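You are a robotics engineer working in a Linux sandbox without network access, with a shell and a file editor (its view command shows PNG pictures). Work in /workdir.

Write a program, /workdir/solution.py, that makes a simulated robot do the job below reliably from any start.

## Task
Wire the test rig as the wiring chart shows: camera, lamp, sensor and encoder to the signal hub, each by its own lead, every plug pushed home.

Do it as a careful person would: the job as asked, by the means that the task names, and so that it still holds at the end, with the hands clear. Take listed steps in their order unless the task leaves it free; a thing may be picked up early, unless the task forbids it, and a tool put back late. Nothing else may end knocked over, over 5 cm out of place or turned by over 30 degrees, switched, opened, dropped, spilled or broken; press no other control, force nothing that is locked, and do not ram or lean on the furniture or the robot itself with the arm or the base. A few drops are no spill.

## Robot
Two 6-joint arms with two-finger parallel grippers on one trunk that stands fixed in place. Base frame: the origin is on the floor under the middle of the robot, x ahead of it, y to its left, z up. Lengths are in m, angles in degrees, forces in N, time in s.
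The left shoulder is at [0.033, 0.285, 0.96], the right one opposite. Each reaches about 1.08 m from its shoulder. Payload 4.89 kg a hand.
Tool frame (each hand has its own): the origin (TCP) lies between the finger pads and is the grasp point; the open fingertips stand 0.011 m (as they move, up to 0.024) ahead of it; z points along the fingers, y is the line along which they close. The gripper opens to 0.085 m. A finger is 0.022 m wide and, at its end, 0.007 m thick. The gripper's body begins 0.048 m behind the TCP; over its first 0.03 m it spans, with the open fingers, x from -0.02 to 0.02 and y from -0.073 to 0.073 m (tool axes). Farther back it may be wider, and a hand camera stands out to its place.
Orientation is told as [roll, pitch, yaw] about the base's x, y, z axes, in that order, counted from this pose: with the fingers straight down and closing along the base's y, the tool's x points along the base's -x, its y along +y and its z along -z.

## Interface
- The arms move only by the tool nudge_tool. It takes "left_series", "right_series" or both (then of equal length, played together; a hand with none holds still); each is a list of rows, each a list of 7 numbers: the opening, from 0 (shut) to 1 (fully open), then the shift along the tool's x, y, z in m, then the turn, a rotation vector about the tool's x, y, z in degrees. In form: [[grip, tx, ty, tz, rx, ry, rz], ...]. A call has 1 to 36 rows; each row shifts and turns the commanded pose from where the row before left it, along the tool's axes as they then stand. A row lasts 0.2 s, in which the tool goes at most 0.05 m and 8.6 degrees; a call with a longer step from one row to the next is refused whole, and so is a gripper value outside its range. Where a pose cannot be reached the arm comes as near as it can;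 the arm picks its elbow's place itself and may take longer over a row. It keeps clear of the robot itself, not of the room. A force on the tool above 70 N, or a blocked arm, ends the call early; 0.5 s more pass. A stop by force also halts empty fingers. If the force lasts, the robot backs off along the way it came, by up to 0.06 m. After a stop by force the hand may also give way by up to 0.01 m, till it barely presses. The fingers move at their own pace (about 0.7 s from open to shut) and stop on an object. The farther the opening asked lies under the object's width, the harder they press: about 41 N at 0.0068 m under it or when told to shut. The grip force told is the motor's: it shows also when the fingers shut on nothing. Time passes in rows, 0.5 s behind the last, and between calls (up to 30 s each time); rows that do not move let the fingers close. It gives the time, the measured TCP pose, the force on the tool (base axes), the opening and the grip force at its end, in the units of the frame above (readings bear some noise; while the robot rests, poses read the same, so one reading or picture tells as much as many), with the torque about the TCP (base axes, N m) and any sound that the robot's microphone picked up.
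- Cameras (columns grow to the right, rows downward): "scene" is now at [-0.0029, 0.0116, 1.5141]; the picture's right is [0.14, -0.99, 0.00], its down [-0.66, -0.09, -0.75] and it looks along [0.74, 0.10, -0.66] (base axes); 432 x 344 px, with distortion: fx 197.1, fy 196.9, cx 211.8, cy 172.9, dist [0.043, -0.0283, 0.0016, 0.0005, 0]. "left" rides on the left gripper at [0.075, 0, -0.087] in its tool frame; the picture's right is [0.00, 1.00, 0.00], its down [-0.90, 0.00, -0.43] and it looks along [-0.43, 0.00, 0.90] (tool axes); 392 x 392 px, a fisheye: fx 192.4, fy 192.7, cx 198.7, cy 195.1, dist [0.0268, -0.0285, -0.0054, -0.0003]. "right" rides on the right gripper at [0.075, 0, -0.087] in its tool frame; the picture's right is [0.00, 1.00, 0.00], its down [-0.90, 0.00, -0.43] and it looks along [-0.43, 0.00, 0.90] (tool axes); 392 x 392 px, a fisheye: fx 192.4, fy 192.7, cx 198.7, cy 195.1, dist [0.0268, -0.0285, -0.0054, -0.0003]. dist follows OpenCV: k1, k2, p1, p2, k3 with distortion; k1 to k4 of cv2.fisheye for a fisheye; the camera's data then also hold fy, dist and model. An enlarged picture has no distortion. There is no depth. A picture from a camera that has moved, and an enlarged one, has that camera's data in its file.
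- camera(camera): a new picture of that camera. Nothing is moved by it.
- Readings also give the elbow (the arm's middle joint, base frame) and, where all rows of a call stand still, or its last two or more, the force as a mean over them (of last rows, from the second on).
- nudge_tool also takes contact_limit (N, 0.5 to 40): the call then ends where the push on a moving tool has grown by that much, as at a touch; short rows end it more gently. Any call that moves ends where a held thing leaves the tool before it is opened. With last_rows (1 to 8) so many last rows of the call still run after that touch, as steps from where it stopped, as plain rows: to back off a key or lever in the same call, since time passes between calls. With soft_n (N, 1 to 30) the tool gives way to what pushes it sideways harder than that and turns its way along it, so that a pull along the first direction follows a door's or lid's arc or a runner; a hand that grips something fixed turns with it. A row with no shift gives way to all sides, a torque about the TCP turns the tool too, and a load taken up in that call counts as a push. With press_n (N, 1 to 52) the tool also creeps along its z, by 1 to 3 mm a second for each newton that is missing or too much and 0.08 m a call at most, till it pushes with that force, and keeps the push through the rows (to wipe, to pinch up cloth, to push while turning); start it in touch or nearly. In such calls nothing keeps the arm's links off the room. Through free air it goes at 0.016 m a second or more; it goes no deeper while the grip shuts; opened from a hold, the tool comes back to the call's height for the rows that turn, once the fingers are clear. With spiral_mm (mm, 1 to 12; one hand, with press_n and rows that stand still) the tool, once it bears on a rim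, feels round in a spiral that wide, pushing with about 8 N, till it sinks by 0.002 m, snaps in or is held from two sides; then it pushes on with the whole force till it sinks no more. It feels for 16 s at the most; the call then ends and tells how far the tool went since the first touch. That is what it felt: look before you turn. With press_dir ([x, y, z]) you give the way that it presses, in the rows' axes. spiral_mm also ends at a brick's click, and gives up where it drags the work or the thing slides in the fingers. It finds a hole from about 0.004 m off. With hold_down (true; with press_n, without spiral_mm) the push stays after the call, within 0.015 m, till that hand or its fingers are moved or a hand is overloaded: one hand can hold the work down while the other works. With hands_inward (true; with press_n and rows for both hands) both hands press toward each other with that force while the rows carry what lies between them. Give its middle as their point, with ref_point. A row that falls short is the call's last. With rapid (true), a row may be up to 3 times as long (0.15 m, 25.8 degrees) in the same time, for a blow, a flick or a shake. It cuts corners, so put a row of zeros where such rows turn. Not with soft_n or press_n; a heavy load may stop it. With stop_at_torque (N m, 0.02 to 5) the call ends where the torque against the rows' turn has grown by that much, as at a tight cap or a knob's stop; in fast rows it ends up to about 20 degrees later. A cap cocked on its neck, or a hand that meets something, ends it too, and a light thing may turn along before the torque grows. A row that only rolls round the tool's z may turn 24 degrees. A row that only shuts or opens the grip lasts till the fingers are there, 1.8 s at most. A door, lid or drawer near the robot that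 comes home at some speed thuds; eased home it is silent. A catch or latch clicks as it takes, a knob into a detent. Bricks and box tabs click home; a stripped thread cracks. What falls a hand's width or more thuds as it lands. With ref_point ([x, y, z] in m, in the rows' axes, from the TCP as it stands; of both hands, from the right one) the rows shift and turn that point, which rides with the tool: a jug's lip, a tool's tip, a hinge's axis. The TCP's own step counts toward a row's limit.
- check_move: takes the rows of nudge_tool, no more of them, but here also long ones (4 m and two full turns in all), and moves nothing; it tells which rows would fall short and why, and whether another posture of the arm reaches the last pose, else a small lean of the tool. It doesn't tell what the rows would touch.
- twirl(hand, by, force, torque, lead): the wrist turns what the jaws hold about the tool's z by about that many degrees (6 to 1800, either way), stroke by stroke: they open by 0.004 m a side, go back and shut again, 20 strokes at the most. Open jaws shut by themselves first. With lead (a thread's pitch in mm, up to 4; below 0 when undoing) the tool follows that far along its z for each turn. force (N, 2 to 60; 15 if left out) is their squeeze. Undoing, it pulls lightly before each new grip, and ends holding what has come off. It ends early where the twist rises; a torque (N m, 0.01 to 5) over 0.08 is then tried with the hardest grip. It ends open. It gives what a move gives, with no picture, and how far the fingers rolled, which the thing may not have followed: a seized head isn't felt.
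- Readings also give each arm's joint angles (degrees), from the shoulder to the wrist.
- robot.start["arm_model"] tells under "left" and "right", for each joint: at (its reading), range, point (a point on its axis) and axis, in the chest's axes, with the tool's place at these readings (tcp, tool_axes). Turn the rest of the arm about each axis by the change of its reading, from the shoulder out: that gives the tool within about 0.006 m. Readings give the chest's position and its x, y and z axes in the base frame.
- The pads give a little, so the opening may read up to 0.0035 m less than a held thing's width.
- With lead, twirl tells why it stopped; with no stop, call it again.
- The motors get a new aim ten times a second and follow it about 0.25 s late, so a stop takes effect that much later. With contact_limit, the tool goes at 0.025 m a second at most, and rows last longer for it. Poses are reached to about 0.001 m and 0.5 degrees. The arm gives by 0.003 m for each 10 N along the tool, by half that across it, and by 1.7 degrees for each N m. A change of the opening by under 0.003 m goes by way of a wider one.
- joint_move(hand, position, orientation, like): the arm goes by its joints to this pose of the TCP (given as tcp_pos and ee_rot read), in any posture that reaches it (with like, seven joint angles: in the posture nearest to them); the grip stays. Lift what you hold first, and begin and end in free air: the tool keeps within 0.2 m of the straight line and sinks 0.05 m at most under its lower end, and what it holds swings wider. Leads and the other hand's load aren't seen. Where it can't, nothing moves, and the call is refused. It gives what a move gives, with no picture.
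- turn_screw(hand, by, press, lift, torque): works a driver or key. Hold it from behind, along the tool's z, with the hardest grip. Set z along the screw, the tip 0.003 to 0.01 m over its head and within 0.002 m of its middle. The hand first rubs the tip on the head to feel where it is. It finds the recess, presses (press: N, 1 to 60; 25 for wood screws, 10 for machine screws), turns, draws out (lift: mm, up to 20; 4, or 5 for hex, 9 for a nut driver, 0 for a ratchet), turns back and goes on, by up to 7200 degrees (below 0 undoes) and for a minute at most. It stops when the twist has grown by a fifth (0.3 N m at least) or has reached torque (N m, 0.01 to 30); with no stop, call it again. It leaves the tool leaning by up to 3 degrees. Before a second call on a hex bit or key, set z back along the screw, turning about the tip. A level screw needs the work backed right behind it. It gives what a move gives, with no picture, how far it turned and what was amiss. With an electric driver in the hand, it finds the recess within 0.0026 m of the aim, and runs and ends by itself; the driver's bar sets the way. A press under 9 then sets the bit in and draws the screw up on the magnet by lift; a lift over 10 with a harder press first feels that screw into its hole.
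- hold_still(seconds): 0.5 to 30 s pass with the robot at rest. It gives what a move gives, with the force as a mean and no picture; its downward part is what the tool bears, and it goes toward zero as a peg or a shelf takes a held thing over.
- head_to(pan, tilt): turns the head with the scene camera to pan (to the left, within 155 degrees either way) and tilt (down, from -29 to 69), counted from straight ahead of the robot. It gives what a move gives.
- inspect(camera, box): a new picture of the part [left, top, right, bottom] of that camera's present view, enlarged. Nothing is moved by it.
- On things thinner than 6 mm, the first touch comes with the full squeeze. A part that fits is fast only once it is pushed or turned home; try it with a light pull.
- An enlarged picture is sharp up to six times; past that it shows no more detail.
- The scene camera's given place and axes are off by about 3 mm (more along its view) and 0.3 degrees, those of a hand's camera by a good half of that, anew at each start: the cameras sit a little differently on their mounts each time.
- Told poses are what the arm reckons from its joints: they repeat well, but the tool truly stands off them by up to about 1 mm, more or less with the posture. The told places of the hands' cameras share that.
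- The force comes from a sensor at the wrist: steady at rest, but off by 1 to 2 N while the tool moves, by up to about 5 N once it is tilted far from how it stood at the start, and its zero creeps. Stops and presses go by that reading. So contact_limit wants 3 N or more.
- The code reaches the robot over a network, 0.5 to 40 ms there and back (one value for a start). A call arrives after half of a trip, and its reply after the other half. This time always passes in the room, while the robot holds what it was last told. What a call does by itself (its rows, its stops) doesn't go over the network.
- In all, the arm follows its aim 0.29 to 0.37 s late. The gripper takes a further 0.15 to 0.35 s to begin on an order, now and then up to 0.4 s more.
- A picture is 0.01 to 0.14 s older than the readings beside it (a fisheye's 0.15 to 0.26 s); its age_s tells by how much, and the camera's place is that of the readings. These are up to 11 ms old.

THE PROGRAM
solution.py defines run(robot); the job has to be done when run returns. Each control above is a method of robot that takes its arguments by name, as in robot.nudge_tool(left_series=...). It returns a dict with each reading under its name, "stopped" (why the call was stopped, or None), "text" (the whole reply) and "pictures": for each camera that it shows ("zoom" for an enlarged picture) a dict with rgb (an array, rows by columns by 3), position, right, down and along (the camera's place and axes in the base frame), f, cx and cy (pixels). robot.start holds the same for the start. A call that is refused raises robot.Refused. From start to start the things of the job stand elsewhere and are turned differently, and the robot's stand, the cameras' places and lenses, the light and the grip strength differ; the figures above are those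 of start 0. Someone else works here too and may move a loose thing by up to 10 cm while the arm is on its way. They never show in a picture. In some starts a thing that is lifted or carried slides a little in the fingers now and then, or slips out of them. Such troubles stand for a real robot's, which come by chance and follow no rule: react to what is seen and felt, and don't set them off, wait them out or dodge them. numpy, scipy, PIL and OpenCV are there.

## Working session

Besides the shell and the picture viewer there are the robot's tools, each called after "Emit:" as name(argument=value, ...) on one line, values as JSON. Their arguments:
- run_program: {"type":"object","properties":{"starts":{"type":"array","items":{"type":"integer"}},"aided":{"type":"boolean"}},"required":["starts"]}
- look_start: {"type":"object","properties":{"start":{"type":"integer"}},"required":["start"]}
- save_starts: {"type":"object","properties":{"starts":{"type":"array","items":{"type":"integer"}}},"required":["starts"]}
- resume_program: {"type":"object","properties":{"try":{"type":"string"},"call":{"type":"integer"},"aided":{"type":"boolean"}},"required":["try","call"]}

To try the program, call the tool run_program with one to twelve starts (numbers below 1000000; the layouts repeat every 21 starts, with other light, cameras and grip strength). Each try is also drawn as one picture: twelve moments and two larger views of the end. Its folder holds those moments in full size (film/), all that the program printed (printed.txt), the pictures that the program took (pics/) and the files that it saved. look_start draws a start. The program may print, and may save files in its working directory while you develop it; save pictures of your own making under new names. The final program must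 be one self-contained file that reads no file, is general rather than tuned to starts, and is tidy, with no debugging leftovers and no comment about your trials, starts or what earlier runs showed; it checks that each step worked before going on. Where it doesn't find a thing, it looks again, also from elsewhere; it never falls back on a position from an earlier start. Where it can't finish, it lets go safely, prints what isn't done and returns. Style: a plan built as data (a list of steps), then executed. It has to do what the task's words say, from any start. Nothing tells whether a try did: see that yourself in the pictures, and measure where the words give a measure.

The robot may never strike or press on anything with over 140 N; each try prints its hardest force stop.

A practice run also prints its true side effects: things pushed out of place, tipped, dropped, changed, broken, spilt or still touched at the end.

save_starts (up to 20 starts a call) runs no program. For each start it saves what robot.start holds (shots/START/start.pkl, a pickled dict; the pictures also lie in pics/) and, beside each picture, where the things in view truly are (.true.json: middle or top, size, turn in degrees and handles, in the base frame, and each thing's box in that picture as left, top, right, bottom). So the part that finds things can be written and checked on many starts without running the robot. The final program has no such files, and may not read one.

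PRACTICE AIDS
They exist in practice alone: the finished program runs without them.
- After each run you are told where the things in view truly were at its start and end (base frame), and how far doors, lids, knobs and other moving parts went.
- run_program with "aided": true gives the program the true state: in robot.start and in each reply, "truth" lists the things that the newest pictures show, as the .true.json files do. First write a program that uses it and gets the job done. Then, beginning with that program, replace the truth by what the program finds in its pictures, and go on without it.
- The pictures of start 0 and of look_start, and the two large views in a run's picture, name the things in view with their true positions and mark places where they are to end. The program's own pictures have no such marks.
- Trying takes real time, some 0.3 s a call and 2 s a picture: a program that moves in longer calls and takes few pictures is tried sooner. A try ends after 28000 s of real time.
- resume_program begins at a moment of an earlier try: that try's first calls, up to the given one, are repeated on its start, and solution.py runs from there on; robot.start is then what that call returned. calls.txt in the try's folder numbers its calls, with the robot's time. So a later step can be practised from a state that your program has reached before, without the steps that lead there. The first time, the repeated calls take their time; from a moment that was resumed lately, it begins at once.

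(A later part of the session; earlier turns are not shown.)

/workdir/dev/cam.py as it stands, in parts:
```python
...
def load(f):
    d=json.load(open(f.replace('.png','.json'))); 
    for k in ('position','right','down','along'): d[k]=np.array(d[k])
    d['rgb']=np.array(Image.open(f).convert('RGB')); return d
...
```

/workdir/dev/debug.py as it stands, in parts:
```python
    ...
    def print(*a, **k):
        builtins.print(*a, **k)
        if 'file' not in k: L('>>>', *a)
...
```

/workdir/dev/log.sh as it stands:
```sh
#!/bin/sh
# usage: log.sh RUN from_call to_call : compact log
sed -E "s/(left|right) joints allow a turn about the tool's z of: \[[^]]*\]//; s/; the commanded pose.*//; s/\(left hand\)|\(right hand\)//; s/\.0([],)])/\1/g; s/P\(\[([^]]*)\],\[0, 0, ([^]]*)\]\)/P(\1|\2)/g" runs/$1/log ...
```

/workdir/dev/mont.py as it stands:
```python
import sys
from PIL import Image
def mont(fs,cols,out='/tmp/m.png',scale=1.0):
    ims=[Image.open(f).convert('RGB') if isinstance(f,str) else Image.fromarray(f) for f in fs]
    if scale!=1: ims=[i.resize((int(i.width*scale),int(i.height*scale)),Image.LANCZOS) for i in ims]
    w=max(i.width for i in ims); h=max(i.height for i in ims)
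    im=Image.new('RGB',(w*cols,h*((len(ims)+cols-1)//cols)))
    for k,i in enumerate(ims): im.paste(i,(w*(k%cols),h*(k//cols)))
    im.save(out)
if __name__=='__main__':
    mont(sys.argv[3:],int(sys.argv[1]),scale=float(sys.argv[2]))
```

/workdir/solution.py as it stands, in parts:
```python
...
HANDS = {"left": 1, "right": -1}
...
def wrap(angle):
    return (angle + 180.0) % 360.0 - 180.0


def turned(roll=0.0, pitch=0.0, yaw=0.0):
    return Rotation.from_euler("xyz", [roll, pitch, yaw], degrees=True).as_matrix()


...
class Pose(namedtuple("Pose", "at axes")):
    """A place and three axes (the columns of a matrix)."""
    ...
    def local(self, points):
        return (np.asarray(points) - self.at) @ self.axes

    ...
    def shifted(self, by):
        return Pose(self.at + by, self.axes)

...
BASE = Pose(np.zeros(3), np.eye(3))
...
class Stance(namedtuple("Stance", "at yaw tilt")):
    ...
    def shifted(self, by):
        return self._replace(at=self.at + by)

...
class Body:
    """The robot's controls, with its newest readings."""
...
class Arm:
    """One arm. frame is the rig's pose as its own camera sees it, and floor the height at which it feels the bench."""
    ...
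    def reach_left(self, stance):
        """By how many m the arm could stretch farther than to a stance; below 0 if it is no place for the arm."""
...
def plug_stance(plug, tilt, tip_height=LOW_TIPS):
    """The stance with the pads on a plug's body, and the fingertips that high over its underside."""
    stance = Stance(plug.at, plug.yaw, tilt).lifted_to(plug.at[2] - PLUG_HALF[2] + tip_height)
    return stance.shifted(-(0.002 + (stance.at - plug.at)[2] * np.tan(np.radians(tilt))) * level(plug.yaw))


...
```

View /tmp/m.png

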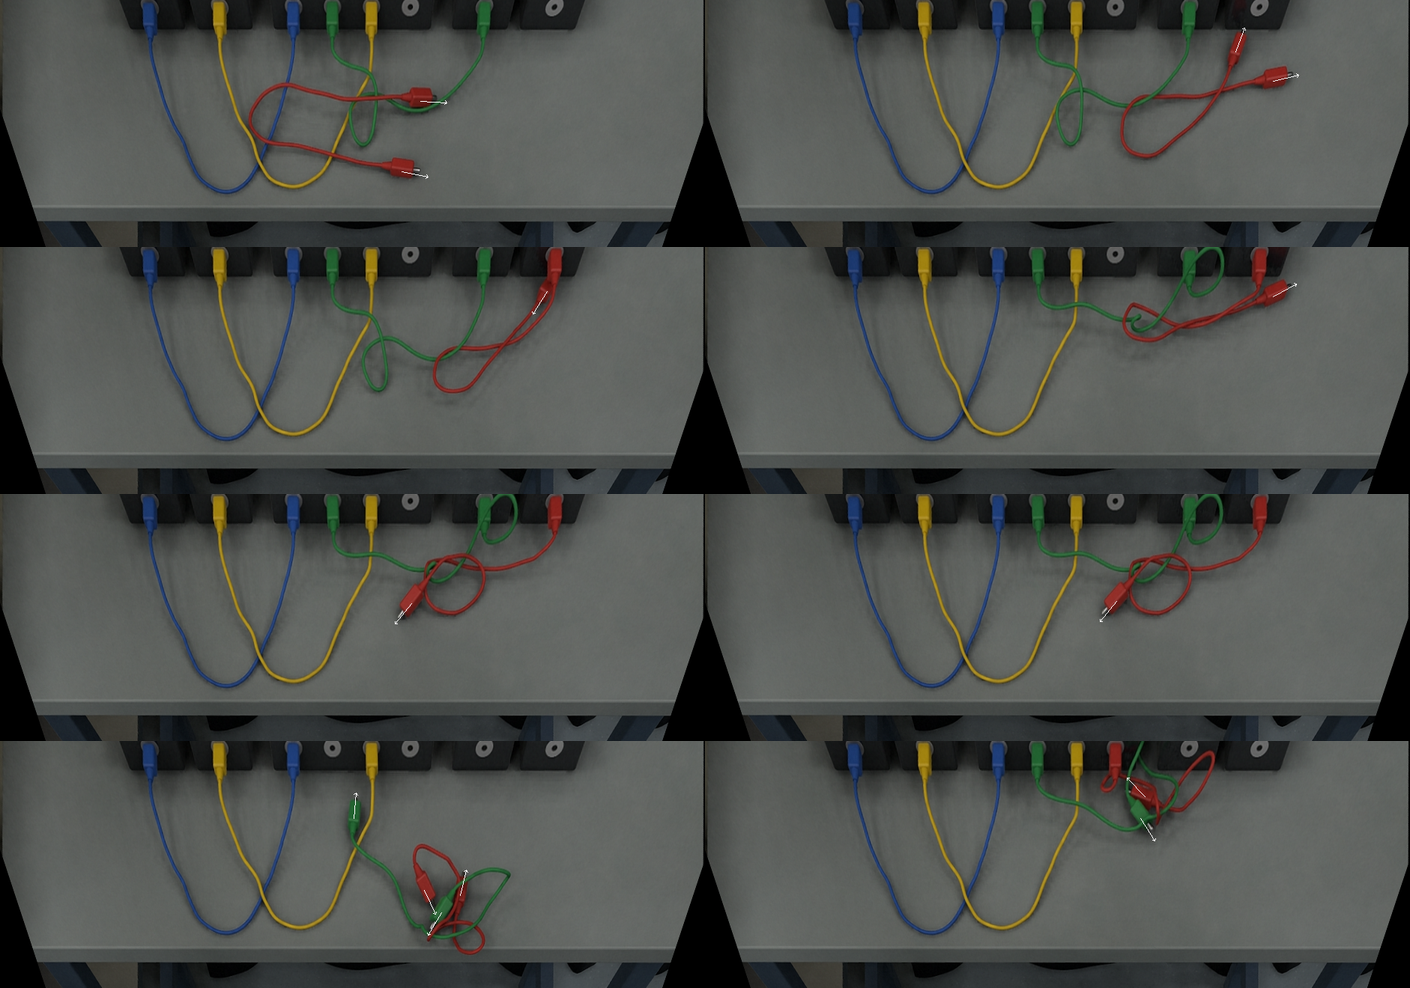

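```bash
cd /workdir && dev/log.sh 010_start4 12 400 | grep -v "ring \[\|heard: snap\|plug_in\|connect" | cut -c1-160 | head -150
```

```text
#12 stock front -0.236
       blue in {} loose [(-142, -81, 68), (-188, -66, 68)]
       yellow in {} loose [(-47, -133, 68), (-91, -114, 68)]
       green in {} loose [(-146, 15, -92), (-99, 13, -92)]
       red in {} loose [(-189, 112, -68), (-145, 129, -68)]
#12 t=5.1 sight_rig left
#14 t=10.2 feel_bench left
      #17 left S([-59.6, -50.2, 26.1],-0.3,-0) F[-0.1, 0.7, 0.5] gap 0.0254  stopped in row 4 : LIMIT
#18 t=19.0 sight_rig right
#20 t=22.4 feel_bench right
      #23 right S([-60, -50.3, 22.6],0.2,0.2) F[-0.5, 0.2, 2.1] gap 0.0254  stopped in row 7 : LIMIT
#24 t=30.7 grip_plug left blue P(-142, -81, 7.5|68) 20
      #26 fit P([-143.3, -81.5, 6.6],[-0.3, -0.6, 71.6]) d=P([-1, 1, -0.9],[-0.3, -0.6, 3.6]) fill 1.00 cov 0.00 m 0.086
#29 t=40.4 carry_plug left P(-50, 75, 30|0)
      #31 fit P([-47.7, 73.8, 29.2],[-0, 1.5, 0.6]) d=P([2.9, -2.4, -0.6],[0, 1.4, 0.2]) fill 0.79 cov 0.00 m 0.011
>>> blue lead: the blue plug has slipped; looking again
#39 stock front -0.236
       blue in {} loose [(-229, -28, 132), (-71, 83, 44)]
       yellow in {} loose [(-71, -106, 76)]
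       green in {} loose [(-146, 15, -92), (-97, 12, -84)]
       red in {} loose [(-190, 112, -68), (-145, 129, -68)]
#39 t=54.3 grip_plug left blue P(-229, -28, 7.5|132) 0
      #41 fit P([-229.3, -29.6, 7.3],[-0.4, -0.4, 133.5]) d=P([-1, 1.3, -0.2],[-0.4, -0.4, 1.5]) fill 1.00 cov 0.00 m 0.093
#44 t=65.9 carry_plug left P(-50, 259.7, 30|0)
      #47 fit P([-50.7, 260, 30.7],[0.1, -1.1, 0.5]) d=P([0.4, -0.5, 0.5],[0, -1, 0.4]) fill 0.96 cov 0.00 m 0.031
      #49 left S([-24.7, 260.9, 49.8],-0.7,-1.9) F[-2.3, 1.4, 3.9] gap 0.0152  stopped in row 11 : LIMIT
#56 stock front -0.235
       blue in {0: 0.8} loose [(-28, 110, -4)]
       yellow in {} loose [(-71, -106, 76)]
       green in {} loose [(-146, 15, -92), (-66, 35, -68)]
       red in {} loose [(-145, 129, -68), (-184, 126, -60)]
#56 t=88.3 grip_plug left blue P(-28, 110, 7.5|-4) 20
      #58 fit P([-29.5, 110.5, 7.7],[0.2, 0.8, -7]) d=P([-1.5, 0.4, 0.2],[0.2, 0.8, -3]) fill 1.00 cov 0.00 m 0.085
#61 t=98.3 carry_plug left P(-50, 75, 30|0)
      #63 fit P([-48.8, 74.3, 28.4],[0.1, -2.8, -0.2]) d=P([1.6, -0.4, -1.3],[-0.1, -2.6, -0]) fill 0.80 cov 0.00 m 0.023
#71 stock front -0.235
       yellow in {} loose [(-71, -106, 76)]
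       green in {} loose [(-146, 15, -92), (-66, 36, -68)]
       red in {} loose [(-145, 129, -68), (-179, 128, -60)]
#71 t=112.2 grip_plug right yellow P(-71, -106, 7.5|76) 20
      #73 fit P([-72.5, -110.7, 7.2],[-0.6, -0.4, 75.8]) d=P([-4.9, 0.3, -0.3],[-0.6, -0.4, -0.2]) fill 1.00 cov 0.00 m 0.079
      #74 right S([-74.5, -120.2, 39.5],76,19.9) F[-0.2, -0.8, 1] gap 0.0254  stopped in row 10 : LIMIT
      #75 right S([-74.7, -120.2, 39.7],75.5,20.1) F[-0.4, 0, 0.6] gap 0.0254  stopped in row 3 : LIMIT
>>> yellow lead: the fingers came down on something; looking again
#79 stock front -0.235
       yellow in {} loose [(-71, -106, 76)]
       green in {} loose [(-146, 15, -92), (-67, 35, -76)]
       red in {} loose [(-145, 129, -68), (-179, 128, -60)]
#79 t=124.9 grip_plug right yellow P(-71, -106, 7.5|76) 20
      #81 fit P([-72.3, -110.6, 7],[-0.6, -0.4, 75.7]) d=P([-4.8, 0.2, -0.5],[-0.6, -0.4, -0.3]) fill 1.00 cov 0.00 m 0.079
      #82 right S([-74.5, -120.2, 39.7],75.9,19.8) F[-0.4, 0.2, 0.9] gap 0.0254  stopped in row 9 : LIMIT
      #83 right S([-74.4, -120.3, 39.7],75.9,19.9) F[-0.3, 0.4, 0] gap 0.0254  stopped in row 3 : LIMIT
>>> yellow lead: the fingers came down on something; looking again
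#87 stock front -0.236
       yellow in {} loose [(-71, -106, 76)]
       green in {} loose [(-146, 15, -92), (-66, 36, -68)]
       red in {} loose [(-145, 129, -68), (-180, 128, -60)]
#87 t=137.4 grip_cable left yellow Hold(c=0.38 left P(-77.4, -152.4, 2|72) t=0 hang=0.072)
#92 t=148.7 lift_cable left yellow S([-77.4, -152.4, 95.5],72,0)
#94 t=150.5 lay_cable left Hold(c=0.38 left P(-77.4, -152.4, 2|72) t=0 hang=0.072) P(-126.5, -30, 2|-10.1)
#103 stock front -0.235
       yellow in {} loose [(-57, -36, -20)]
       green in {} loose [(-66, 36, -68), (-146, 15, -92)]
       red in {} loose [(-145, 129, -68), (-179, 128, -60)]
#103 t=162.3 grip_plug left yellow P(-57, -36, 7.5|-20) 20
      #105 fit P([-58.5, -35.5, 7.8],[-0.6, 1, -18.3]) d=P([-1.6, -0, 0.3],[-0.6, 1, 1.7]) fill 0.96 cov 0.00 m 0.052
      #106 left S([-68.9, -31.6, 43.2],-18.7,20.3) F[1.2, 1.1, 0.3] gap 0.025  stopped in row 9 : LIMIT
      #107 left S([-69, -31.6, 43.2],-18.7,20.3) F[1.7, 0.4, 0.1] gap 0.025  stopped in row 3 : LIMIT
>>> yellow lead: the fingers came down on something; looking again
#111 stock front -0.236
       yellow in {} loose [(-57, -18, -4)]
       green in {} loose [(-66, 36, -68), (-146, 15, -92)]
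       red in {} loose [(-145, 129, -68), (-179, 127, -60)]
#111 t=175.0 grip_plug left yellow P(-57, -18, 7.5|-4) 20
      #113 fit P([-59.1, -18.5, 7.9],[-0.2, 1.1, -5.9]) d=P([-2.1, -0.6, 0.4],[-0.2, 1.1, -1.9]) fill 1.00 cov 0.00 m 0.086
      #114 left S([-69.7, -17, 43.1],-6,19.8) F[1.1, 2, 0.2] gap 0.025  stopped in row 10 : LIMIT
      #115 left S([-69.8, -17, 43.2],-6,19.8) F[1.4, 1.6, 0.5] gap 0.025  stopped in row 3 : LIMIT
>>> yellow lead: the fingers came down on something; looking again
#119 stock front -0.235
       yellow in {} loose [(-57, -18, -4)]
       green in {} loose [(-66, 35, -68), (-146, 15, -92)]
       red in {} loose [(-145, 129, -68), (-179, 127, -60)]
#119 t=187.4 grip_cable left yellow Hold(c=0.54 left P(-108.3, -12, 2|-6) t=0 hang=0.082)
#124 t=197.5 lift_cable left yellow S([-108.3, -12, 105.5],-6,0)
#126 t=199.4 lay_cable left Hold(c=0.54 left P(-108.3, -12, 2|-6) t=0 hang=0.082) P(-148.5, -90, 2|0.7)
#135 stock front -0.235
       yellow in {} loose [(-96, -89, -4), (-79, -43, 28)]
       green in {} loose [(-66, 36, -68), (-137, 19, -84)]
       red in {} loose [(-145, 129, -68), (-179, 127, -60)]
#135 t=210.2 grip_plug left yellow P(-96, -89, 7.5|-4) 20
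      #137 fit P([-97.9, -89.3, 8.1],[-0.2, 1.5, -3.7]) d=P([-1.9, -0.4, 0.6],[-0.2, 1.5, 0.3]) fill 1.00 cov 0.00 m 0.085
#140 t=220.3 carry_plug left P(-50, -25, 30|0)
      #142 fit P([-50.4, -24.7, 30.8],[-0.6, -0.6, -0.3]) d=P([-0.5, -0.4, -0],[0, -0.6, -0.3]) fill 1.00 cov 0.00 m 0.022
#150 stock front -0.236
       yellow in {4: 0.2} loose [(-53, -45, 20)]
       green in {} loose [(-137, 19, -84), (-66, 36, -68)]
       red in {} loose [(-145, 129, -68), (-179, 127, -60)]
#150 t=234.0 grip_plug left yellow P(-53, -45, 7.5|20) 20
      #152 fit P([-54.4, -45.2, 7.5],[-0, 0.1, 23.7]) d=P([-1.4, 0.3, -0],[-0, 0.1, 3.7]) fill 1.00 cov 0.00 m 0.087
#155 t=244.3 carry_plug left P(-50, 170, 30|0)
      #157 fit P([-48.8, 169.5, 29.8],[0.3, -0.8, 0.1]) d=P([0.9, -0.4, 0.1],[-0.1, -0.7, 0]) fill 1.00 cov 0.00 m 0.022
#165 stock front -0.235
       green in {} loose [(-66, 36, -68), (-137, 19, -84)]
       red in {} loose [(-145, 129, -68), (-179, 128, -60)]
#165 t=259.2 grip_cable left green Hold(c=0.65 left P(-80.5, 226.9, 2|-48) t=0 hang=0.297)
#170 t=269.1 lift_cable left green S([-80.5, 226.9, 340.5],-48,0)
#172 t=273.3 lay_cable left Hold(c=0.65 left P(-80.5, 226.9, 2|-48) t=0 hang=0.297) P(-79.3, 116.5, 2|-57)
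#175 t=283.6 add green
#181 stock front -0.235
       green in {} loose [(-85, -36, -92), (-120, -21, -100)]
       red in {} loose [(-145, 129, -68), (-178, 129, -60)]
#181 t=288.9 grip_plug left green P(-85, -36, 7.5|-92) 20
      #183 fit P([-87.4, -37.3, 7.1],[-0.2, 4.4, -85]) d=P([1.4, -2.4, -0.4],[-0.2, 4.4, 7]) fill 1.00 cov 0.00 m 0.063
#186 t=299.6 carry_plug left P(-50, 25.1, 30|0)
      #188 fit P([-50.6, 24.6, 30.2],[0.1, -1, -0.1]) d=P([-0.3, -0.3, 0.1],[-0, -1.3, -0.1]) fill 0.52 cov 0.00 m 0.021
#196 stock front -0.236
       green in {3: 0.6} loose [(-121, -18, -100)]
       red in {} loose [(-145, 129, -68), (-178, 129, -60)]
#196 t=315.8 grip_plug right green P(-121, -18, 7.5|-100) 20
      #198 fit P([-118.1, -21.6, 6.1],[0.5, -1.7, -96.9]) d=P([3, 3.5, -1.4],[0.5, -1.7, 3.1]) fill 1.00 cov 0.00 m 0.084
#201 t=326.7 carry_plug right P(-50, -169.9, 30|0)
      #203 fit P([-48.5, -168.6, 30.3],[0.3, 0.3, -0.2]) d=P([0.6, 1.5, 0.6],[0.2, 0.3, -0.2]) fill 0.61 cov 0.00 m 0.024
#211 stock front -0.236
       red in {} loose [(-145, 129, -68), (-178, 129, -60)]
#211 t=343.6 grip_cable left red Hold(c=0.29 left P(-223.7, 324.2, 2|-18) t=0 hang=0.277)
#216 t=352.9 lift_cable left red S([-223.7, 324.2, 320.5],-18,0)
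#218 t=356.9 lay_cable left Hold(c=0.29 left P(-223.7, 324.2, 2|-18) t=0 hang=0.277) P(-104.7, 136.8, 2|-35.7)
#221 t=367.4 add red
#227 stock front -0.236
       red in {} loose [(-97, -64, -84), (-59, -65, -92)]
#227 t=372.7 grip_plug left red P(-59, -65, 7.5|-92) 20
      #229 fit P([-62.9, -65.7, 9],[0.8, 13.6, -76.6]) d=P([0.9, -3.8, 1.5],[0.8, 13.6, 15.4]) fill 1.00 cov 0.00 m 0.064
#232 t=383.5 carry_plug left P(-50, -75, 30|0)
      #234 fit P([-49.2, -75.1, 29.4],[0, -0.8, -0.2]) d=P([1.7, -0.5, -0.8],[0.2, -0.6, -0.5]) fill 0.87 cov 0.00 m 0.018
#242 stock front -0.235
       red in {5: 0.5} loose [(-52, -77, -36)]
#242 t=400.0 grip_plug right red P(-52, -77, 7.5|-36) 20
      #244 fit P([-52.3, -77.8, 7.9],[0.1, 6.6, -30.3]) d=P([0.3, -0.8, 0.4],[0.1, 6.6, 5.7]) fill 1.00 cov 0.00 m 0.062
#247 t=410.1 carry_plug right P(-50, -259.9, 30|0)
      #248 right S([-61.2, -260.4, 47.8],-0.3,26.6) F[-0.6, 2, -0.3] gap 0.0148 heard: pop  
      #249 fit P([-48.7, -258.9, 28.6],[-0.2, -2, -0.1]) d=P([1.7, 1.6, -1],[-0.1, -1.9, 0.1]) fill 0.70 cov 0.00 m 0.018
      ring None
#257 stock front -0.236
       red in {7: 2.3} loose []
#257 t=425.9 grip_cable right red Hold(c=0.11 right P(-188.3, -174.2, 2|-83.8) t=0 hang=0.000)
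#262 t=436.4 lift_cable right red S([-60, -259.8, 228.7],-83.8,0)
#264 t=440.1 draw_down right [S([-60, -172, 205.2],-83.8,0), S([-60, -107.8, 141],-83.8,0), S([-60, -84.3, 53.2],-83.8,0), S([-75, -84.3, 31.5],-83.8,0)]
#272 stock front -0.236
       red in {7: -1.2} loose [(-13, -257, -68)]
#272 t=451.6 grip_cable right red Hold(c=2.47 right P(-64.3, -124.9, 2|-60) t=0 hang=0.172)
```

```bash
cd /workdir/runs/010_start4 && python3 ../../dev/mont.py 2 0.75 map012.png map039.png map071.png map111.png map165.png map227.png map242.png map257.png
```

```text
(no output)
```

View /tmp/m.png

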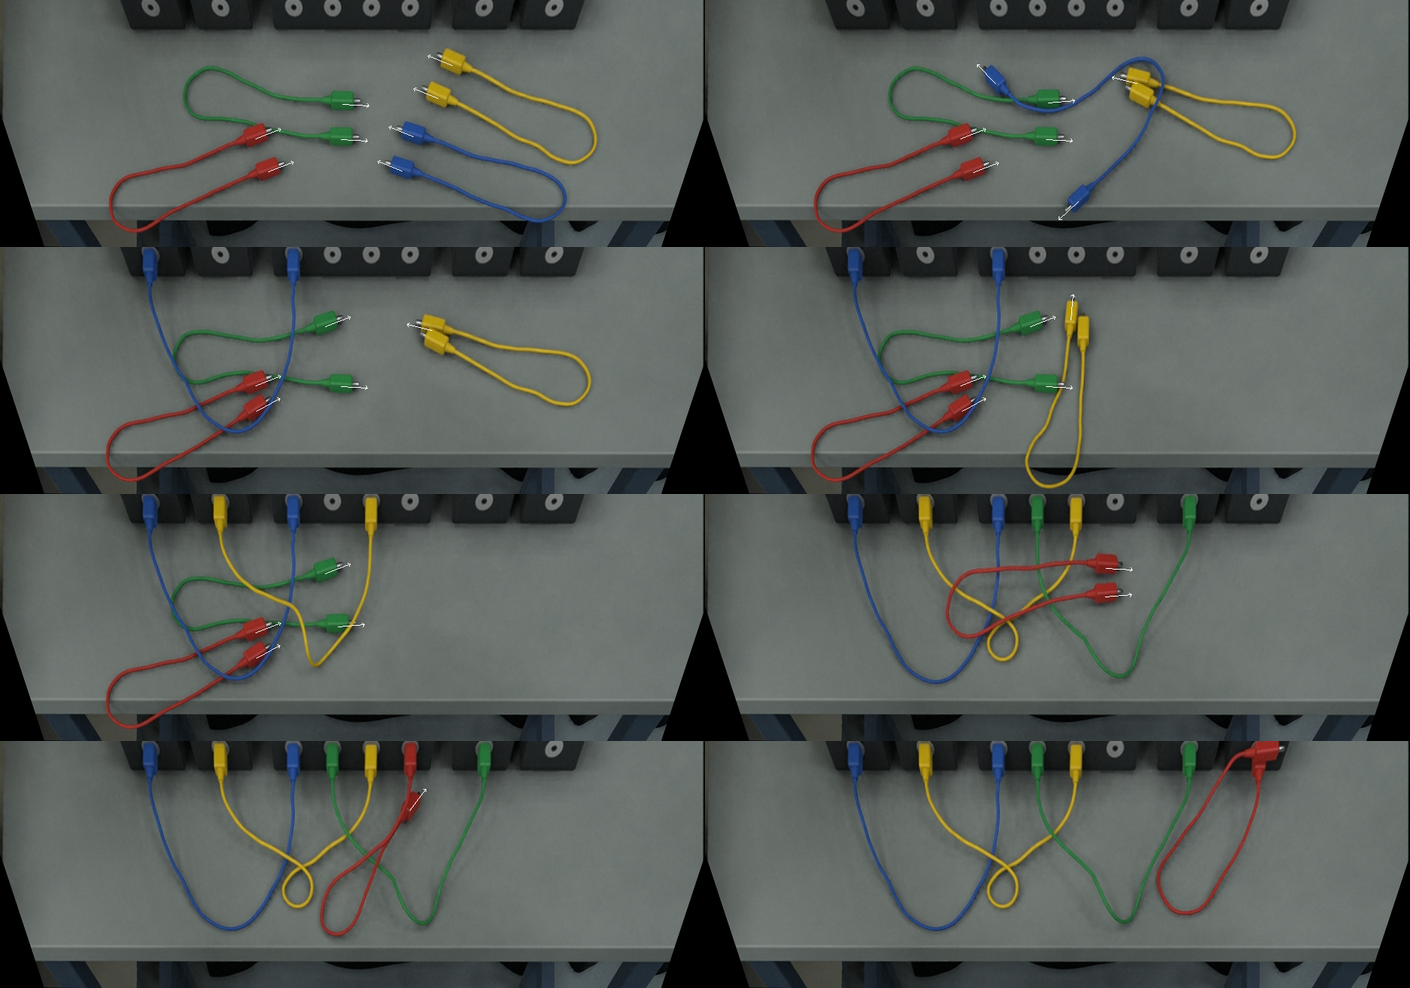

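```bash
cd /workdir && cat dev/t_plan.py; ls shots; which gcc cc clang; nproc; python3 - <<'E'
import json,glob
t=json.load(open(sorted(glob.glob('/workdir/shots/0/**/*scene*.true.json',recursive=True))[0]))
print(json.dumps(t)[:1500])
E
dev/log.sh 010_start1 0 400 | grep ">>>\|grip_\|heard: [^s]" | cut -c1-150 | head -70
```

```text
"""usage: t_plan.py RUN N colour : replans from a saved survey"""
import sys,glob,time,json,pickle,os; sys.path.insert(0,'/workdir/dev')
from cam import load; from mont import mont
os.chdir('/tmp')
exec(open('/workdir/solution.py').read())
class R:
    class Refused(Exception): pass
def restore(run,n):
    D='/workdir/runs/'+run
    r=R(); r.start=pickle.load(open(D+'/start.pkl','rb')); job=Job(r); _J['n']=n
    d=pickle.load(open(f'{D}/stock{n:03d}.pkl','rb'))
    if 'pictures' not in d:
        ins=[int(l.split()[0]) for l in open(D+'/calls.txt') if 'inspect' in l]; k=ins.index(n)
        d['pictures']=[load(f) for f in sorted(glob.glob(D+'/pics/*_zoom.png'))[k-2:k+1]]
    _J['pics']=d['pictures']
    rig=job.rig=Rig.__new__(Rig); rig.frame=Pose(*d['frame']); rig.sockets=d['sockets']; rig.ports=[2,3,4,5]; rig.devices=[0,1,6,7]
    job.links=[Link('blue',0,2),Link('yellow',1,4),Link('green',6,3),Link('red',7,5)]
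    for a in job.arms: a.frame=Pose(*d['arms'][a.name][0]); a.floor=d['arms'][a.name][1]
    job.failures=d['failures']; job.lifted_out={l for l in job.links if l.colour in d['clear']}
    job.bench=Bench([View(p,rig.frame) for p in d['pictures']],rig,job.links)
    return job
if __name__=='__main__':
  A=sys.argv[1:]
  for run,n,c in zip(A[::3],A[1::3],A[2::3]):
    job=restore(run,int(n)); l=[l for l in job.links if l.colour==c][0]
    print(run,n,c,_f(job.bench.loose[l]),list(job.bench.plugged[l]))
    t=time.time()
    for cost,hold,plan in job.plans(l):
        print('  ',round(cost,2),_f(hold),[(x[0].__name__,_f(x[-1])[:60]) for x in plan if x[0].__name__ in('plug_in','lay_plug','lay_cable','draw_down')],round(time.time()-t,1))
0
1
10
11
12
13
14
15
16
17
18
19
2
3
4
5
6
7
8
9
2
{"time_s": 0.0, "things": [{"name": "blue lead", "centre": [0.682, -0.098, 0.743], "corners": [[0.686, -0.185, 0.742], [0.723, -0.001, 0.747], [0.676, 0.007, 0.747], [0.647, -0.173, 0.742]], "top_z": 0.747, "box": [233, 192, 272, 208]}, {"name": "blue plug", "centre": [0.728, 0.022, 0.747], "size": [0.015, 0.015, 0.052], "yaw": 170.0, "tilt": 90, "foot_top_z": [0.74, 0.755], "box": [225, 188, 234, 193]}, {"name": "blue plug", "centre": [0.68, 0.031, 0.747], "size": [0.015, 0.015, 0.052], "yaw": 170.0, "tilt": 90, "foot_top_z": [0.74, 0.755], "box": [223, 195, 233, 200]}, {"name": "yellow lead", "centre": [0.745, -0.258, 0.743], "corners": [[0.756, -0.337, 0.742], [0.785, -0.161, 0.747], [0.738, -0.153, 0.747], [0.707, -0.331, 0.742]], "top_z": 0.747, "box": [264, 186, 303, 203]}, {"name": "yellow plug", "centre": [0.789, -0.137, 0.747], "size": [0.015, 0.015, 0.052], "yaw": 171.0, "tilt": 90, "foot_top_z": [0.74, 0.755], "box": [255, 183, 265, 188]}, {"name": "yellow plug", "centre": [0.742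, -0.129, 0.747], "size": [0.015, 0.015, 0.052], "yaw": 171.0, "tilt": 90, "foot_top_z": [0.74, 0.755], "box": [254, 189, 264, 194]}, {"name": "green lead", "centre": [0.778, 0.22, 0.743], "corners": [[0.751, 0.118, 0.747], [0.799, 0.117, 0.747], [0.801, 0.298, 0.742], [0.753, 0.3, 0.742]], "top_z": 0.747, "box": [179, 175, 213, 186]}, {"name": "green plug", "centre": [0.75, 0.095, 0.747], "size": [0.015, 0.015, 0.052], "yaw": -2.0, "tilt": 90, "foot_top_z": [0.74, 0.755], "box": [212, 184,
#24 t=31.3 grip_plug left blue P(-98, -28, 7.5|84) 20
#39 t=57.3 grip_plug left blue P(-146, -19, 7.5|84) 20
#54 t=85.9 grip_plug right yellow P(-97, -126, 7.5|92) 20
#69 t=113.7 grip_plug left yellow P(-23, -101, 7.5|12) 20
#84 t=140.5 grip_cable left green Hold(c=0.52 left P(-50.9, 285.4, 2|10) t=0 hang=0.272)
#100 t=170.2 grip_plug left green P(-145, -86, 7.5|-100) 20
#115 t=198.4 grip_plug right green P(-217, -48, 7.5|-108) 20
#130 t=227.3 grip_cable left red Hold(c=1.38 left P(-230.4, 315.6, 2|-60) t=0 hang=0.347)
#146 t=259.5 grip_plug right red P(-112, 70, 7.5|-92) 0
#161 t=288.1 grip_cable right red Hold(c=0.09 right P(-90.5, -58.3, 2|-82.7) t=0 hang=0.000)
>>> red lead: the red cable is not where it was seen; looking again
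#167 t=297.3 grip_cable right red Hold(c=0.09 right P(-86.9, -78.1, 2|-78.8) t=0 hang=0.000)
>>> red lead: the red cable is not where it was seen; looking again
#173 t=306.2 grip_cable right red Hold(c=0.09 right P(-94.3, -28.8, 2|-82.6) t=0 hang=0.000)
>>> red lead: the red cable is not where it was seen; looking again
#179 t=315.0 grip_cable right red Hold(c=0.09 right P(-83, -97.7, 2|-78.7) t=0 hang=0.000)
>>> red lead: the red cable is not where it was seen; looking again
#185 t=323.9 grip_cable right red Hold(c=1.56 right P(-55, 35.8, 2|-34) t=0 hang=0.102)
      #191 right S([-55.8, 35.4, 109],-34.1,-0.1) F[-0.3, -0.3, -0.8] gap 0.0044 heard: pop  stopped in row 6 : the held thing left the tool; the comm
>>> red lead: the right arm was stopped in row 6 : the held thing left the tool
#199 t=346.7 grip_cable right red Hold(c=0.08 right P(-90.2, -122, 2|-69.2) t=0 hang=0.000)
>>> red lead: the red cable is not where it was seen; looking again
#205 t=355.3 grip_cable right red Hold(c=0.10 right P(-109, -13.9, 2|86.8) t=0 hang=0.000)
>>> red lead: the red cable is not where it was seen; looking again
#211 t=364.8 grip_cable right green Hold(c=1.53 right P(-134.1, -64.8, 2|24) t=0 hang=0.152)
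>>> green lead: the right arm was stopped in row 10 : the held thing left the tool
#223 t=383.4 grip_cable right green Hold(c=1.82 right P(-159.8, -73.9, 2|20) t=0 hang=0.172)
#239 t=411.6 grip_cable right green Hold(c=0.21 right P(-107.1, -205.9, 2|-64.9) t=0 hang=0.000)
#254 t=438.2 grip_cable right green Hold(c=1.97 right P(-154.1, -50.8, 2|16) t=0 hang=0.182)
#270 t=467.4 grip_plug right green P(-130, -233, 7.5|-124) 20
#285 t=497.6 grip_cable right red Hold(c=0.08 right P(-118.8, -89.5, 2|-75.3) t=0 hang=0.000)
>>> red lead: the red cable is not where it was seen; looking again
#291 t=506.4 grip_cable right red Hold(c=0.11 right P(-115.6, -50.6, 2|86.7) t=0 hang=0.000)
>>> red lead: the red cable is not where it was seen; looking again
#297 t=515.5 grip_cable right red Hold(c=0.08 right P(-113.3, -108.8, 2|-71.3) t=0 hang=0.000)
>>> red lead: the red cable is not where it was seen; looking again
#303 t=523.8 grip_cable right red Hold(c=0.06 right P(-63.3, -195, 2|-57.4) t=0 hang=0.000)
>>> red lead: the red cable is not where it was seen; looking again
#309 t=532.0 grip_cable right red Hold(c=2.09 right P(-119.1, -89.5, 2|-77.2) t=0 hang=0.000)
#324 t=557.6 grip_plug right red P(-18.8, -259.1, 30|0) 20
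#336 t=574.9 grip_plug right red P(-51, -105, 7.5|44) 20
>>> all leads are connected as the chart showswhich: no gcc in (/usr/local/sbin:/usr/local/bin:/usr/sbin:/usr/bin:/sbin:/bin)
which: no cc in (/usr/local/sbin:/usr/local/bin:/usr/sbin:/usr/bin:/sbin:/bin)
which: no clang in (/usr/local/sbin:/usr/local/bin:/usr/sbin:/usr/bin:/sbin:/bin)
```

```bash
cd /workdir && cat > dev/t_reach.py <<'E'
import sys,glob,json,pickle,os
os.chdir('/tmp'); exec(open('/workdir/solution.py').read())
class R:
    class Refused(Exception): pass
ys=[0.26,0.17,0.075,0.025,-0.025,-0.075,-0.17,-0.26]
for s in range(20):
    r=R(); r.start=pickle.load(open(f'/workdir/shots/{s}/start.pkl','rb')); body=Body(r)
    th=[]
    for f in glob.glob(f'/workdir/shots/{s}/**/*.true.json',recursive=True):
        t=json.load(open(f))['things']
        if len(t)>len(th): th=t
    hub=[t for t in th if 'hub' in t['name']]
    if s==0: print([ (t['name'],t['centre']) for t in th if 'plug' not in t['name'] and 'lead' not in t['name']])
    if not hub: print(s,'nohub'); continue
    c=np.array(hub[0]['centre']); 
    fr=BASE.shifted(np.array([0.824 if c[0]<0.89 else 0.875,c[1],0.74]))
    arms=[Arm(body,n) for n in HANDS]
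    for a in arms: a.frame=fr
    out=f'{s:2d} {fr.at[:2].round(3)} '
    def tl(arm,pose): return ''.join(str(t//10) if arm.reach_left(plug_stance(pose,t))>0.018 else '.' for t in (0,10,20,30,40))
    seat=lambda k: BASE.shifted(np.array([-0.005,ys[k],0.03]))
    out+=f'R:h1 {tl(arms[1],seat(2))} L:h4 {tl(arms[0],seat(5))} L:cam {tl(arms[0],seat(0))}| '
    for col in ('blue','yellow'):
        lead=[t for t in th if t['name']==col+' lead']
        pl=sorted([t for t in th if t['name']==col+' plug'],key=lambda t:t['centre'][0])
        for t,arm in zip(pl,arms):
            p=Pose(fr.local(t['centre']),turned(yaw=wrap(t['yaw']-90)))
            out+=f"{col[0]}{arm.name[0].upper()}({p.at[0]*1000:.0f},{p.at[1]*1000:.0f},{p.yaw:.0f}) {tl(arm,p)} "
    print(out)
E
python3 dev/t_reach.py
```

```text
[]
0 nohub
1 nohub
2 nohub
3 nohub
4 nohub
5 nohub
6 nohub
7 nohub
8 nohub
9 nohub
10 nohub
11 nohub
12 nohub
13 nohub
14 nohub
15 nohub
16 nohub
17 nohub
18 nohub
19 nohub
```

```bash
cd /workdir && python3 - <<'E'
import json,glob
for s in range(20):
    th={}
    for f in glob.glob(f'/workdir/shots/{s}/**/*.true.json',recursive=True):
        for t in json.load(open(f))['things']:
            th[(t['name'],tuple(t['centre']))]=t
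    print(s,[k for k in th if 'plug' not in k[0] and 'lead' not in k[0]], sum('plug' in k[0] for k in th))
E
grep -h "^frames" runs/*/log.txt | cut -c1-60; ls dev; sed -n 1,40p dev/t_model.py
```

```text
0 [] 8
1 [('wash bowl', (0.75, 0.62, 0.938))] 8
2 [('wash bowl', (0.75, 0.67, 0.938))] 8
3 [('wash bowl', (0.7, 0.62, 0.938))] 8
4 [('wash bowl', (0.7, 0.62, 0.938))] 8
5 [('wash bowl', (0.7, 0.57, 0.938))] 8
6 [('wash bowl', (0.7, 0.57, 0.938))] 8
7 [('wash bowl', (0.7, 0.67, 0.938))] 8
8 [('wash bowl', (0.7, 0.67, 0.938))] 8
9 [('wash bowl', (0.7, 0.62, 0.938))] 8
10 [('wash bowl', (0.7, 0.62, 0.938))] 8
11 [('wash bowl', (0.7, 0.62, 0.938))] 8
12 [('wash bowl', (0.75, 0.67, 0.938))] 8
13 [] 8
14 [('wash bowl', (0.7, 0.62, 0.938)), ('measuring jug', (0.9, 0.75, 0.972))] 8
15 [('wash bowl', (0.7, 0.62, 0.938))] 8
16 [('wash bowl', (0.7, 0.62, 0.938))] 8
17 [('wash bowl', (0.75, 0.67, 0.938))] 8
18 [('wash bowl', (0.7, 0.52, 0.938))] 8
19 [('wash bowl', (0.75, 0.57, 0.938))] 8
frames P([820.5, 9.2, 743.0],[0.0, 0.0, -0.0]) [('P([825.2, 
frames P([825.5, 8.6, 734.4],[0.0, 0.0, -0.1]) [('P([827.1, 
frames P([875.4, 69.6, 741.2],[0.0, 0.0, -0.3]) [('P([874.6,
frames P([820.0, 10.4, 742.9],[0.0, 0.0, 0.4]) [('P([824.9, 
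frames P([820.4, 9.2, 743.0],[0.0, 0.0, -0.0]) [('P([825.8, 
frames P([872.0, 11.4, 735.8],[0.0, 0.0, 0.0]) [('P([875.1, 
frames P([825.5, 8.8, 734.2],[0.0, 0.0, -0.1]) [('P([827.2, 
frames P([877.0, 60.2, 741.4],[0.0, 0.0, 0.4]) [('P([873.7, 
frames P([820.0, 10.4, 742.9],[0.0, 0.0, 0.4]) [('P([824.9, 
frames P([821.5, 15.0, 731.0],[0.0, 0.0, 0.5]) [('P([824.6, 
cam.py
debug.py
lib0.py
log.sh
maps.sh
mont.py
t_fit.py
t_model.py
t_plan.py
t_plug.py
t_reach.py
t_rig.py
viz.py
exec(open('/workdir/dev/t_fit.py').read().split("if __name__")[0])
H=[d for d in cases('009_*',False) if d['true'] and d['slack'][0]==0.006]
G=[d for d in cases('009_*',True) if d['true']]
_pd=plug_distance
for r,off,hx,se in ((0.003,0.0001,15,0.0029),(0.0025,0.00012,15,0.0029),(0.003,0.0001,15.2,0.0029),(0.0025,0.00012,15,0.0033)):
    PLUG_EDGE_RADIUS=r; PLUG_HALF=np.array([hx,7.5,7.5])*1e-3; SLEEVE_RADII=(se,0.005)
    def plug_distance(p): return _pd(p)+off
    E=[]
    for d in H:
        g=d['guesses'][0]; f=fit_plug(d['view'],d['colour'],[g],[0.006,0.006,0.002,4,6,10])
        E.append([1000*(f.pose.at[2]-d['tc'][2]-0.0005),np.degrees(-np.arcsin(f.pose.ahead[2]))-(90-d['true']['tilt']),1000*f.matched,90-d['true']['tilt']])
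    E=np.array(E)
    print(r,off,hx,se,'hover z,pitch,matched',np.mean(E,0)[:3],np.std(E,0)[:3],E[E[:,3]!=0][:,[0,1,3]].tolist() if hx!=15 else '',end=' ')
    for sl in (3,5):
      E=[]
      for d in G:
        g=d['guesses'][0]; g=g.shifted(d['tc']+0.001*g.ahead-g.at); f=fit_plug(d['view'],d['colour'],[g],[0.002,0.002,0.0015,0.5,sl,0.7],True)
        E.append([*(1000*g.local(f.pose.at)),np.degrees(-np.arcsin(f.pose.ahead[2]))-(90-d['true']['tilt']),1000*f.matched])
      print('\n   | held',sl,np.mean(E,0),np.std(E,0),np.array(E)[:,3].round().astype(int))
```

```bash
cd /workdir && python3 - <<'E'
s=open('dev/t_reach.py').read()
a=s.index("    hub=[t"); b=s.index("    arms=[Arm")
s=s[:a]+"""    bowl=[t['centre'] for f in glob.glob(f'/workdir/shots/{s}/**/*.true.json',recursive=True) for t in json.load(open(f))['things'] if 'bowl' in t['name']]
    c=bowl[0] if bowl else [0.7,0.62]
    fr=BASE.shifted(np.array([c[0]+0.124,c[1]-0.605,0.74]))
"""+s[b:]
open('dev/t_reach.py','w').write(s)
E
python3 dev/t_reach.py; python3 - <<'E'
import pickle
d=pickle.load(open('/workdir/shots/0/start.pkl','rb'))
import numpy as np
m=d['arm_model']['left']
for k in m: print(k,np.round(np.array(m[k],float),3).tolist())
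E
```

```text
 0 [0.824 0.015] R:h1 .1234 L:h4 01234 L:cam 012..| bL(-144,16,80) 01234 bR(-96,7,80) 01234 yL(-82,-144,81) 01... yR(-35,-152,81) 01234 
 1 [0.874 0.015] R:h1 ..234 L:h4 .1234 L:cam 012..| bL(-145,-21,80) 01234 bR(-98,-30,80) 01234 yL(-97,-128,91) 0.... yR(-49,-127,91) 01234 
 2 [0.874 0.065] R:h1 ...34 L:h4 .1234 L:cam 01234| bL(-151,-13,73) 01234 bR(-105,-27,73) 01234 yL(-92,-131,103) 01... yR(-45,-121,103) 01234 
 3 [0.824 0.015] R:h1 .1234 L:h4 01234 L:cam 012..| bL(-143,-46,120) 0123. bR(-101,-22,120) 01234 yL(-81,-173,89) 0.... yR(-33,-174,89) 0123. 
 4 [0.824 0.015] R:h1 .1234 L:h4 01234 L:cam 012..| bL(-189,-68,72) 01234 bR(-143,-83,72) 01234 yL(-91,-116,66) 0123. yR(-48,-135,66) 01234 
 5 [ 0.824 -0.035] R:h1 01234 L:h4 .1234 L:cam 012..| bL(-158,10,88) 01234 bR(-110,8,88) 01234 yL(-107,-95,83) 01... yR(-60,-101,83) 01234 
 6 [ 0.824 -0.035] R:h1 01234 L:h4 .1234 L:cam 012..| bL(-90,22,104) 012.. bR(-44,33,104) 01234 yL(-98,-171,123) ..... yR(-58,-144,123) 01234 
 7 [0.824 0.065] R:h1 .1234 L:h4 01234 L:cam 01234| bL(-146,24,76) 01234 bR(-99,12,76) 01234 yL(-81,-105,76) 01234 yR(-35,-117,76) 01234 
 8 [0.824 0.065] R:h1 .1234 L:h4 01234 L:cam 01234| bL(-164,-15,67) 01234 bR(-120,-34,67) 01234 yL(-71,-21,92) 01234 yR(-23,-20,92) 01234 
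 9 [0.824 0.015] R:h1 .1234 L:h4 01234 L:cam 012..| bL(-199,-20,103) 01234 bR(-151,-10,103) 01234 yL(-110,-125,86) 012.. yR(-53,-126,86) 01234 
10 [0.824 0.015] R:h1 .1234 L:h4 01234 L:cam 012..| bL(-187,-173,71) 0123. bR(-142,-188,71) 0123. yL(-90,-158,74) 01... yR(-44,-172,74) 0123. 
11 [0.824 0.015] R:h1 .1234 L:h4 01234 L:cam 012..| bL(-169,-15,106) 01234 bR(-123,-2,106) 01234 yL(-88,-73,89) 012.. yR(-40,-74,89) 01234 
12 [0.874 0.065] R:h1 ...34 L:h4 .1234 L:cam 01234| bL(-172,-85,99) 0123. bR(-125,-77,99) 01234 yL(-105,-156,104) 0.... yR(-58,-145,104) 01234 
13 [0.824 0.015] R:h1 .1234 L:h4 01234 L:cam 012..| bL(-33,30,66) 01234 bR(11,11,66) 01234 yL(-74,-84,87) 012.. yR(-26,-87,87) 01234 
14 [0.824 0.015] R:h1 .1234 L:h4 01234 L:cam 012..| bL(-185,-86,99) 0123. bR(-138,-78,99) 01234 yL(-96,-29,94) 0123. yR(-48,-26,94) 01234 
15 [0.824 0.015] R:h1 .1234 L:h4 01234 L:cam 012..| bL(-158,2,59) 01234 bR(-116,-22,59) 01234 yL(-116,-110,80) 0123. yR(-69,-119,80) 01234 
16 [0.824 0.015] R:h1 .1234 L:h4 01234 L:cam 012..| bL(-97,24,66) 01234 bR(-53,4,66) 01234 yL(-113,-109,88) 012.. yR(-65,-111,88) 01234 
17 [0.874 0.065] R:h1 ...34 L:h4 .1234 L:cam 01234| bL(-154,-17,99) 01234 bR(-107,-10,99) 01234 yL(-79,-116,111) 0.... yR(-34,-99,111) 01234 
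18 [ 0.824 -0.085] R:h1 01234 L:h4 ..234 L:cam 012..| bL(-190,-55,68) 01234 bR(-145,-73,68) 01234 yL(-98,-142,79) ..... yR(-51,-151,79) 01234 
19 [ 0.874 -0.035] R:h1 .1234 L:h4 ..234 L:cam 012..| bL(-167,-205,103) ..... bR(-120,-194,103) 0123. yL(-83,-39,66) 012.. yR(-39,-59,66) 01234 
at [11.2, 1.92, 0.0, 95.21, 97.06, 89.94, 11.19]
range [[-170.0, 170.0], [-95.0, 112.0], [0.0, 0.0], [2.0, 164.0], [-66.0, 273.0], [-170.0, 170.0], [-175.0, 175.0]]
point [[0.06, 0.42, 0.0], [0.033, 0.285, 0.0], [0.033, 0.285, 0.0], [0.073, 0.41, 0.425], [0.454, 0.335, 0.376], [0.43, 0.21, 0.376], [0.528, 0.191, 0.276]]
axis [[0.0, 0.0, -1.0], [0.194, 0.981, 0.0], [0.0, 0.0, 0.0], [0.194, 0.981, 0.0], [-0.194, -0.981, 0.0], [0.981, -0.194, -0.001], [0.001, 0.001, 1.0]]
slides [0.0, 0.0, 0.0, 0.0, 0.0, 0.0, 0.0]
tcp [0.527, 0.191, 0.134]
tool_axes [[-1.0, 0.0, 0.001], [0.0, 1.0, -0.001], [-0.001, -0.001, -1.0]]
```

```bash
cd /workdir && cat > dev/t_drag.py <<'E'
import re,glob,sys,ast
for f in sorted(sum([glob.glob(f'/workdir/runs/{p}/log.txt') for p in sys.argv[1:]],[])):
    L=open(f).read().split('\n'); st={}; pend=None
    for i,l in enumerate(L):
        m=re.match(r' +(\w+) in (\{.*\}) loose (\[.*\])',l)
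        if m:
            st[m[1]]=(ast.literal_eval(m[2]),ast.literal_eval(m[3]))
            if pend and pend[0]==m[1]:
                c,arm,g,o,s=pend; pend=None
                nxt=next((x.split()[2] for x in L[i:] if re.match(r'#\d+ t=\S+ (grip_|survey_by)',x)),'')
                if st[c][0]: print(f.split('/')[-2][2:],c,arm[0],'took',g,'other',o,'->',s,'| free',st[c][1],nxt)
        m=re.match(r'#\d+ t=\S+ grip_plug (\w+) (\w+) P\(\[(\S+), (\S+),',l)
        if m and not st[m[2]][0]:
            ls=st[m[2]][1]; g=min(ls,key=lambda p:abs(p[0]-float(m[3]))+abs(p[1]-float(m[4])))
            cand=(m[2],m[1],g,[p for p in ls if p!=g])
        m=re.match(r'#\d+ t=\S+ plug_in (\w+) (\w+) (\d)',l)
        if m and not st[m[2]][0]: pend=(*cand,[260,170,75,25,-25,-75,-170,-260][int(m[3])])
E
python3 dev/t_drag.py '009_*' '010_*'
```

```text
9_start0 blue l took (-97, 9, 84) other [(-144, 18, 76)] -> 75 | free [(-98, 114, 20)] grip_cable
9_start0 yellow l took (-83, -142, 84) other [(-36, -150, 84)] -> 170 | free [(-36, -126, -52)] grip_plug
9_start0 green r took (-136, -86, -76) other [(-90, -85, -68)] -> -170 | free [(-36, -104, 4)] grip_plug
9_start14 blue l took (-139, -76, 100) other [(-186, -84, 100)] -> 75 | free [] survey_by_hand
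9_start14 yellow l took (-96, -27, 92) other [(-48, -24, 92)] -> 170 | free [(-31, -13, -12)] grip_plug
9_start14 green l took (-82, -64, -60) other [(-114, -29, 12)] -> 25 | free [(-112, -29, 12)] grip_plug
9_start14 red r took (-164, -169, -44) other [(-91, -162, -36)] -> -260 | free [(-71, -154, 44)] grip_cable
9_start17 blue l took (-108, -8, 100) other [(-155, -16, 100)] -> 75 | free [(-137, 138, 60)] grip_plug
9_start17 yellow l took (-80, -115, 108) other [(-35, -98, 108)] -> 170 | free [(-29, -75, -28)] grip_plug
9_start17 green r took (-167, -209, -108) other [(-46, -135, -4)] -> -170 | free [(-43, -132, 52)] grip_plug
9_start17 red r took (-225, -186, -76) other [(-156, -160, -92)] -> -260 | free [(-98, -166, 4)] grip_plug
9_start3 blue l took (-102, -20, 124) other [(-144, -44, 124)] -> 75 | free [(-116, 70, 36)] grip_cable
0_start0 blue l took (-97, 9, 84) other [(-144, 18, 76)] -> 75 | free [(-162, 107, 68)] grip_plug
0_start0 yellow r took (-83, -142, 84) other [(-36, -150, 84)] -> 170 | free [(-14, -113, -44)] grip_cable
0_start0 green r took (-155, -77, -68) other [(-115, -122, -84)] -> -170 | free [(-54, -209, -52)] grip_plug
0_start0 red r took (-68, -288, -76) other [(-29, -238, -20)] -> -260 | free [(-19, -259, 148)] grip_cable
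0_start0 red l took (-157, -98, -156) other [(-165, -144, -12)] -> -75 | free [(-40, -120, 44)] grip_cable
0_start0 green l took (-81, 48, 28) other [(-67, -110, -148)] -> 25 | free [(-63, -111, -148)] grip_cable
0_start1 blue l took (-98, -28, 84) other [(-144, -20, 76)] -> 75 | free [(-146, -19, 84)] grip_plug
0_start1 yellow r took (-97, -126, 92) other [(-50, -126, 92)] -> -25 | free [(-23, -101, 12)] grip_plug
0_start1 green l took (-145, -86, -100) other [(-220, -52, -108)] -> 25 | free [(-217, -48, -108)] grip_plug
0_start1 red r took (-112, 70, -92) other [(-96, 162, -124)] -> -260 | free [(-14, -24, -60)] grip_cable
0_start14 blue l took (-139, -76, 100) other [(-186, -84, 100)] -> 75 | free [(-225, -70, 156)] grip_plug
0_start14 yellow l took (-96, -27, 92) other [(-48, -24, 92)] -> 170 | free [(-21, 2, 28)] grip_plug
0_start14 green r took (-139, -118, -84) other [(-45, -110, -92)] -> -170 | free [(-34, -129, -36)] grip_plug
0_start14 red r took (-126, -91, -76) other [(-65, -78, -28)] -> -260 | free [(-12, -117, 28)] grip_cable
0_start2 blue l took (-106, -25, 76) other [(-152, -11, 76)] -> 75 | free [(-152, -11, 76)] grip_plug
0_start2 yellow l took (-90, -107, 100) other [(-46, -119, 100)] -> 170 | free [(-24, -97, -36)] grip_plug
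0_start2 green r took (-142, -82, -84) other [(-21, -60, -100)] -> -170 | free [(-23, -60, -12)] grip_plug
0_start2 red l took (-132, 323, 12) other [(-164, 391, 28)] -> -75 | free [(-207, 240, 84)] grip_plug
0_start3 blue r took (-102, -20, 124) other [(-144, -44, 124)] -> 75 | free [(-188, 127, 116)] grip_cable
0_start3 yellow r took (-82, -171, 92) other [(-33, -172, 84)] -> 170 | free [(-27, -137, -52)] grip_cable
0_start3 green l took (-98, -105, -92) other [(-159, -84, -100)] -> 25 | free [(-176, -77, -92)] grip_plug
0_start3 red r took (-181, 144, -20) other [(-167, 232, -12)] -> -260 | free [(-189, 140, 92)] grip_plug
0_start4 blue l took (-229, -28, 132) other [(-71, 83, 44)] -> 260 | free [(-28, 110, -4)] grip_plug
0_start4 yellow l took (-96, -89, -4) other [(-79, -43, 28)] -> -25 | free [(-53, -45, 20)] grip_plug
0_start4 green l took (-85, -36, -92) other [(-120, -21, -100)] -> 25 | free [(-121, -18, -100)] grip_plug
0_start4 red l took (-59, -65, -92) other [(-97, -64, -84)] -> -75 | free [(-52, -77, -36)] grip_plug
```

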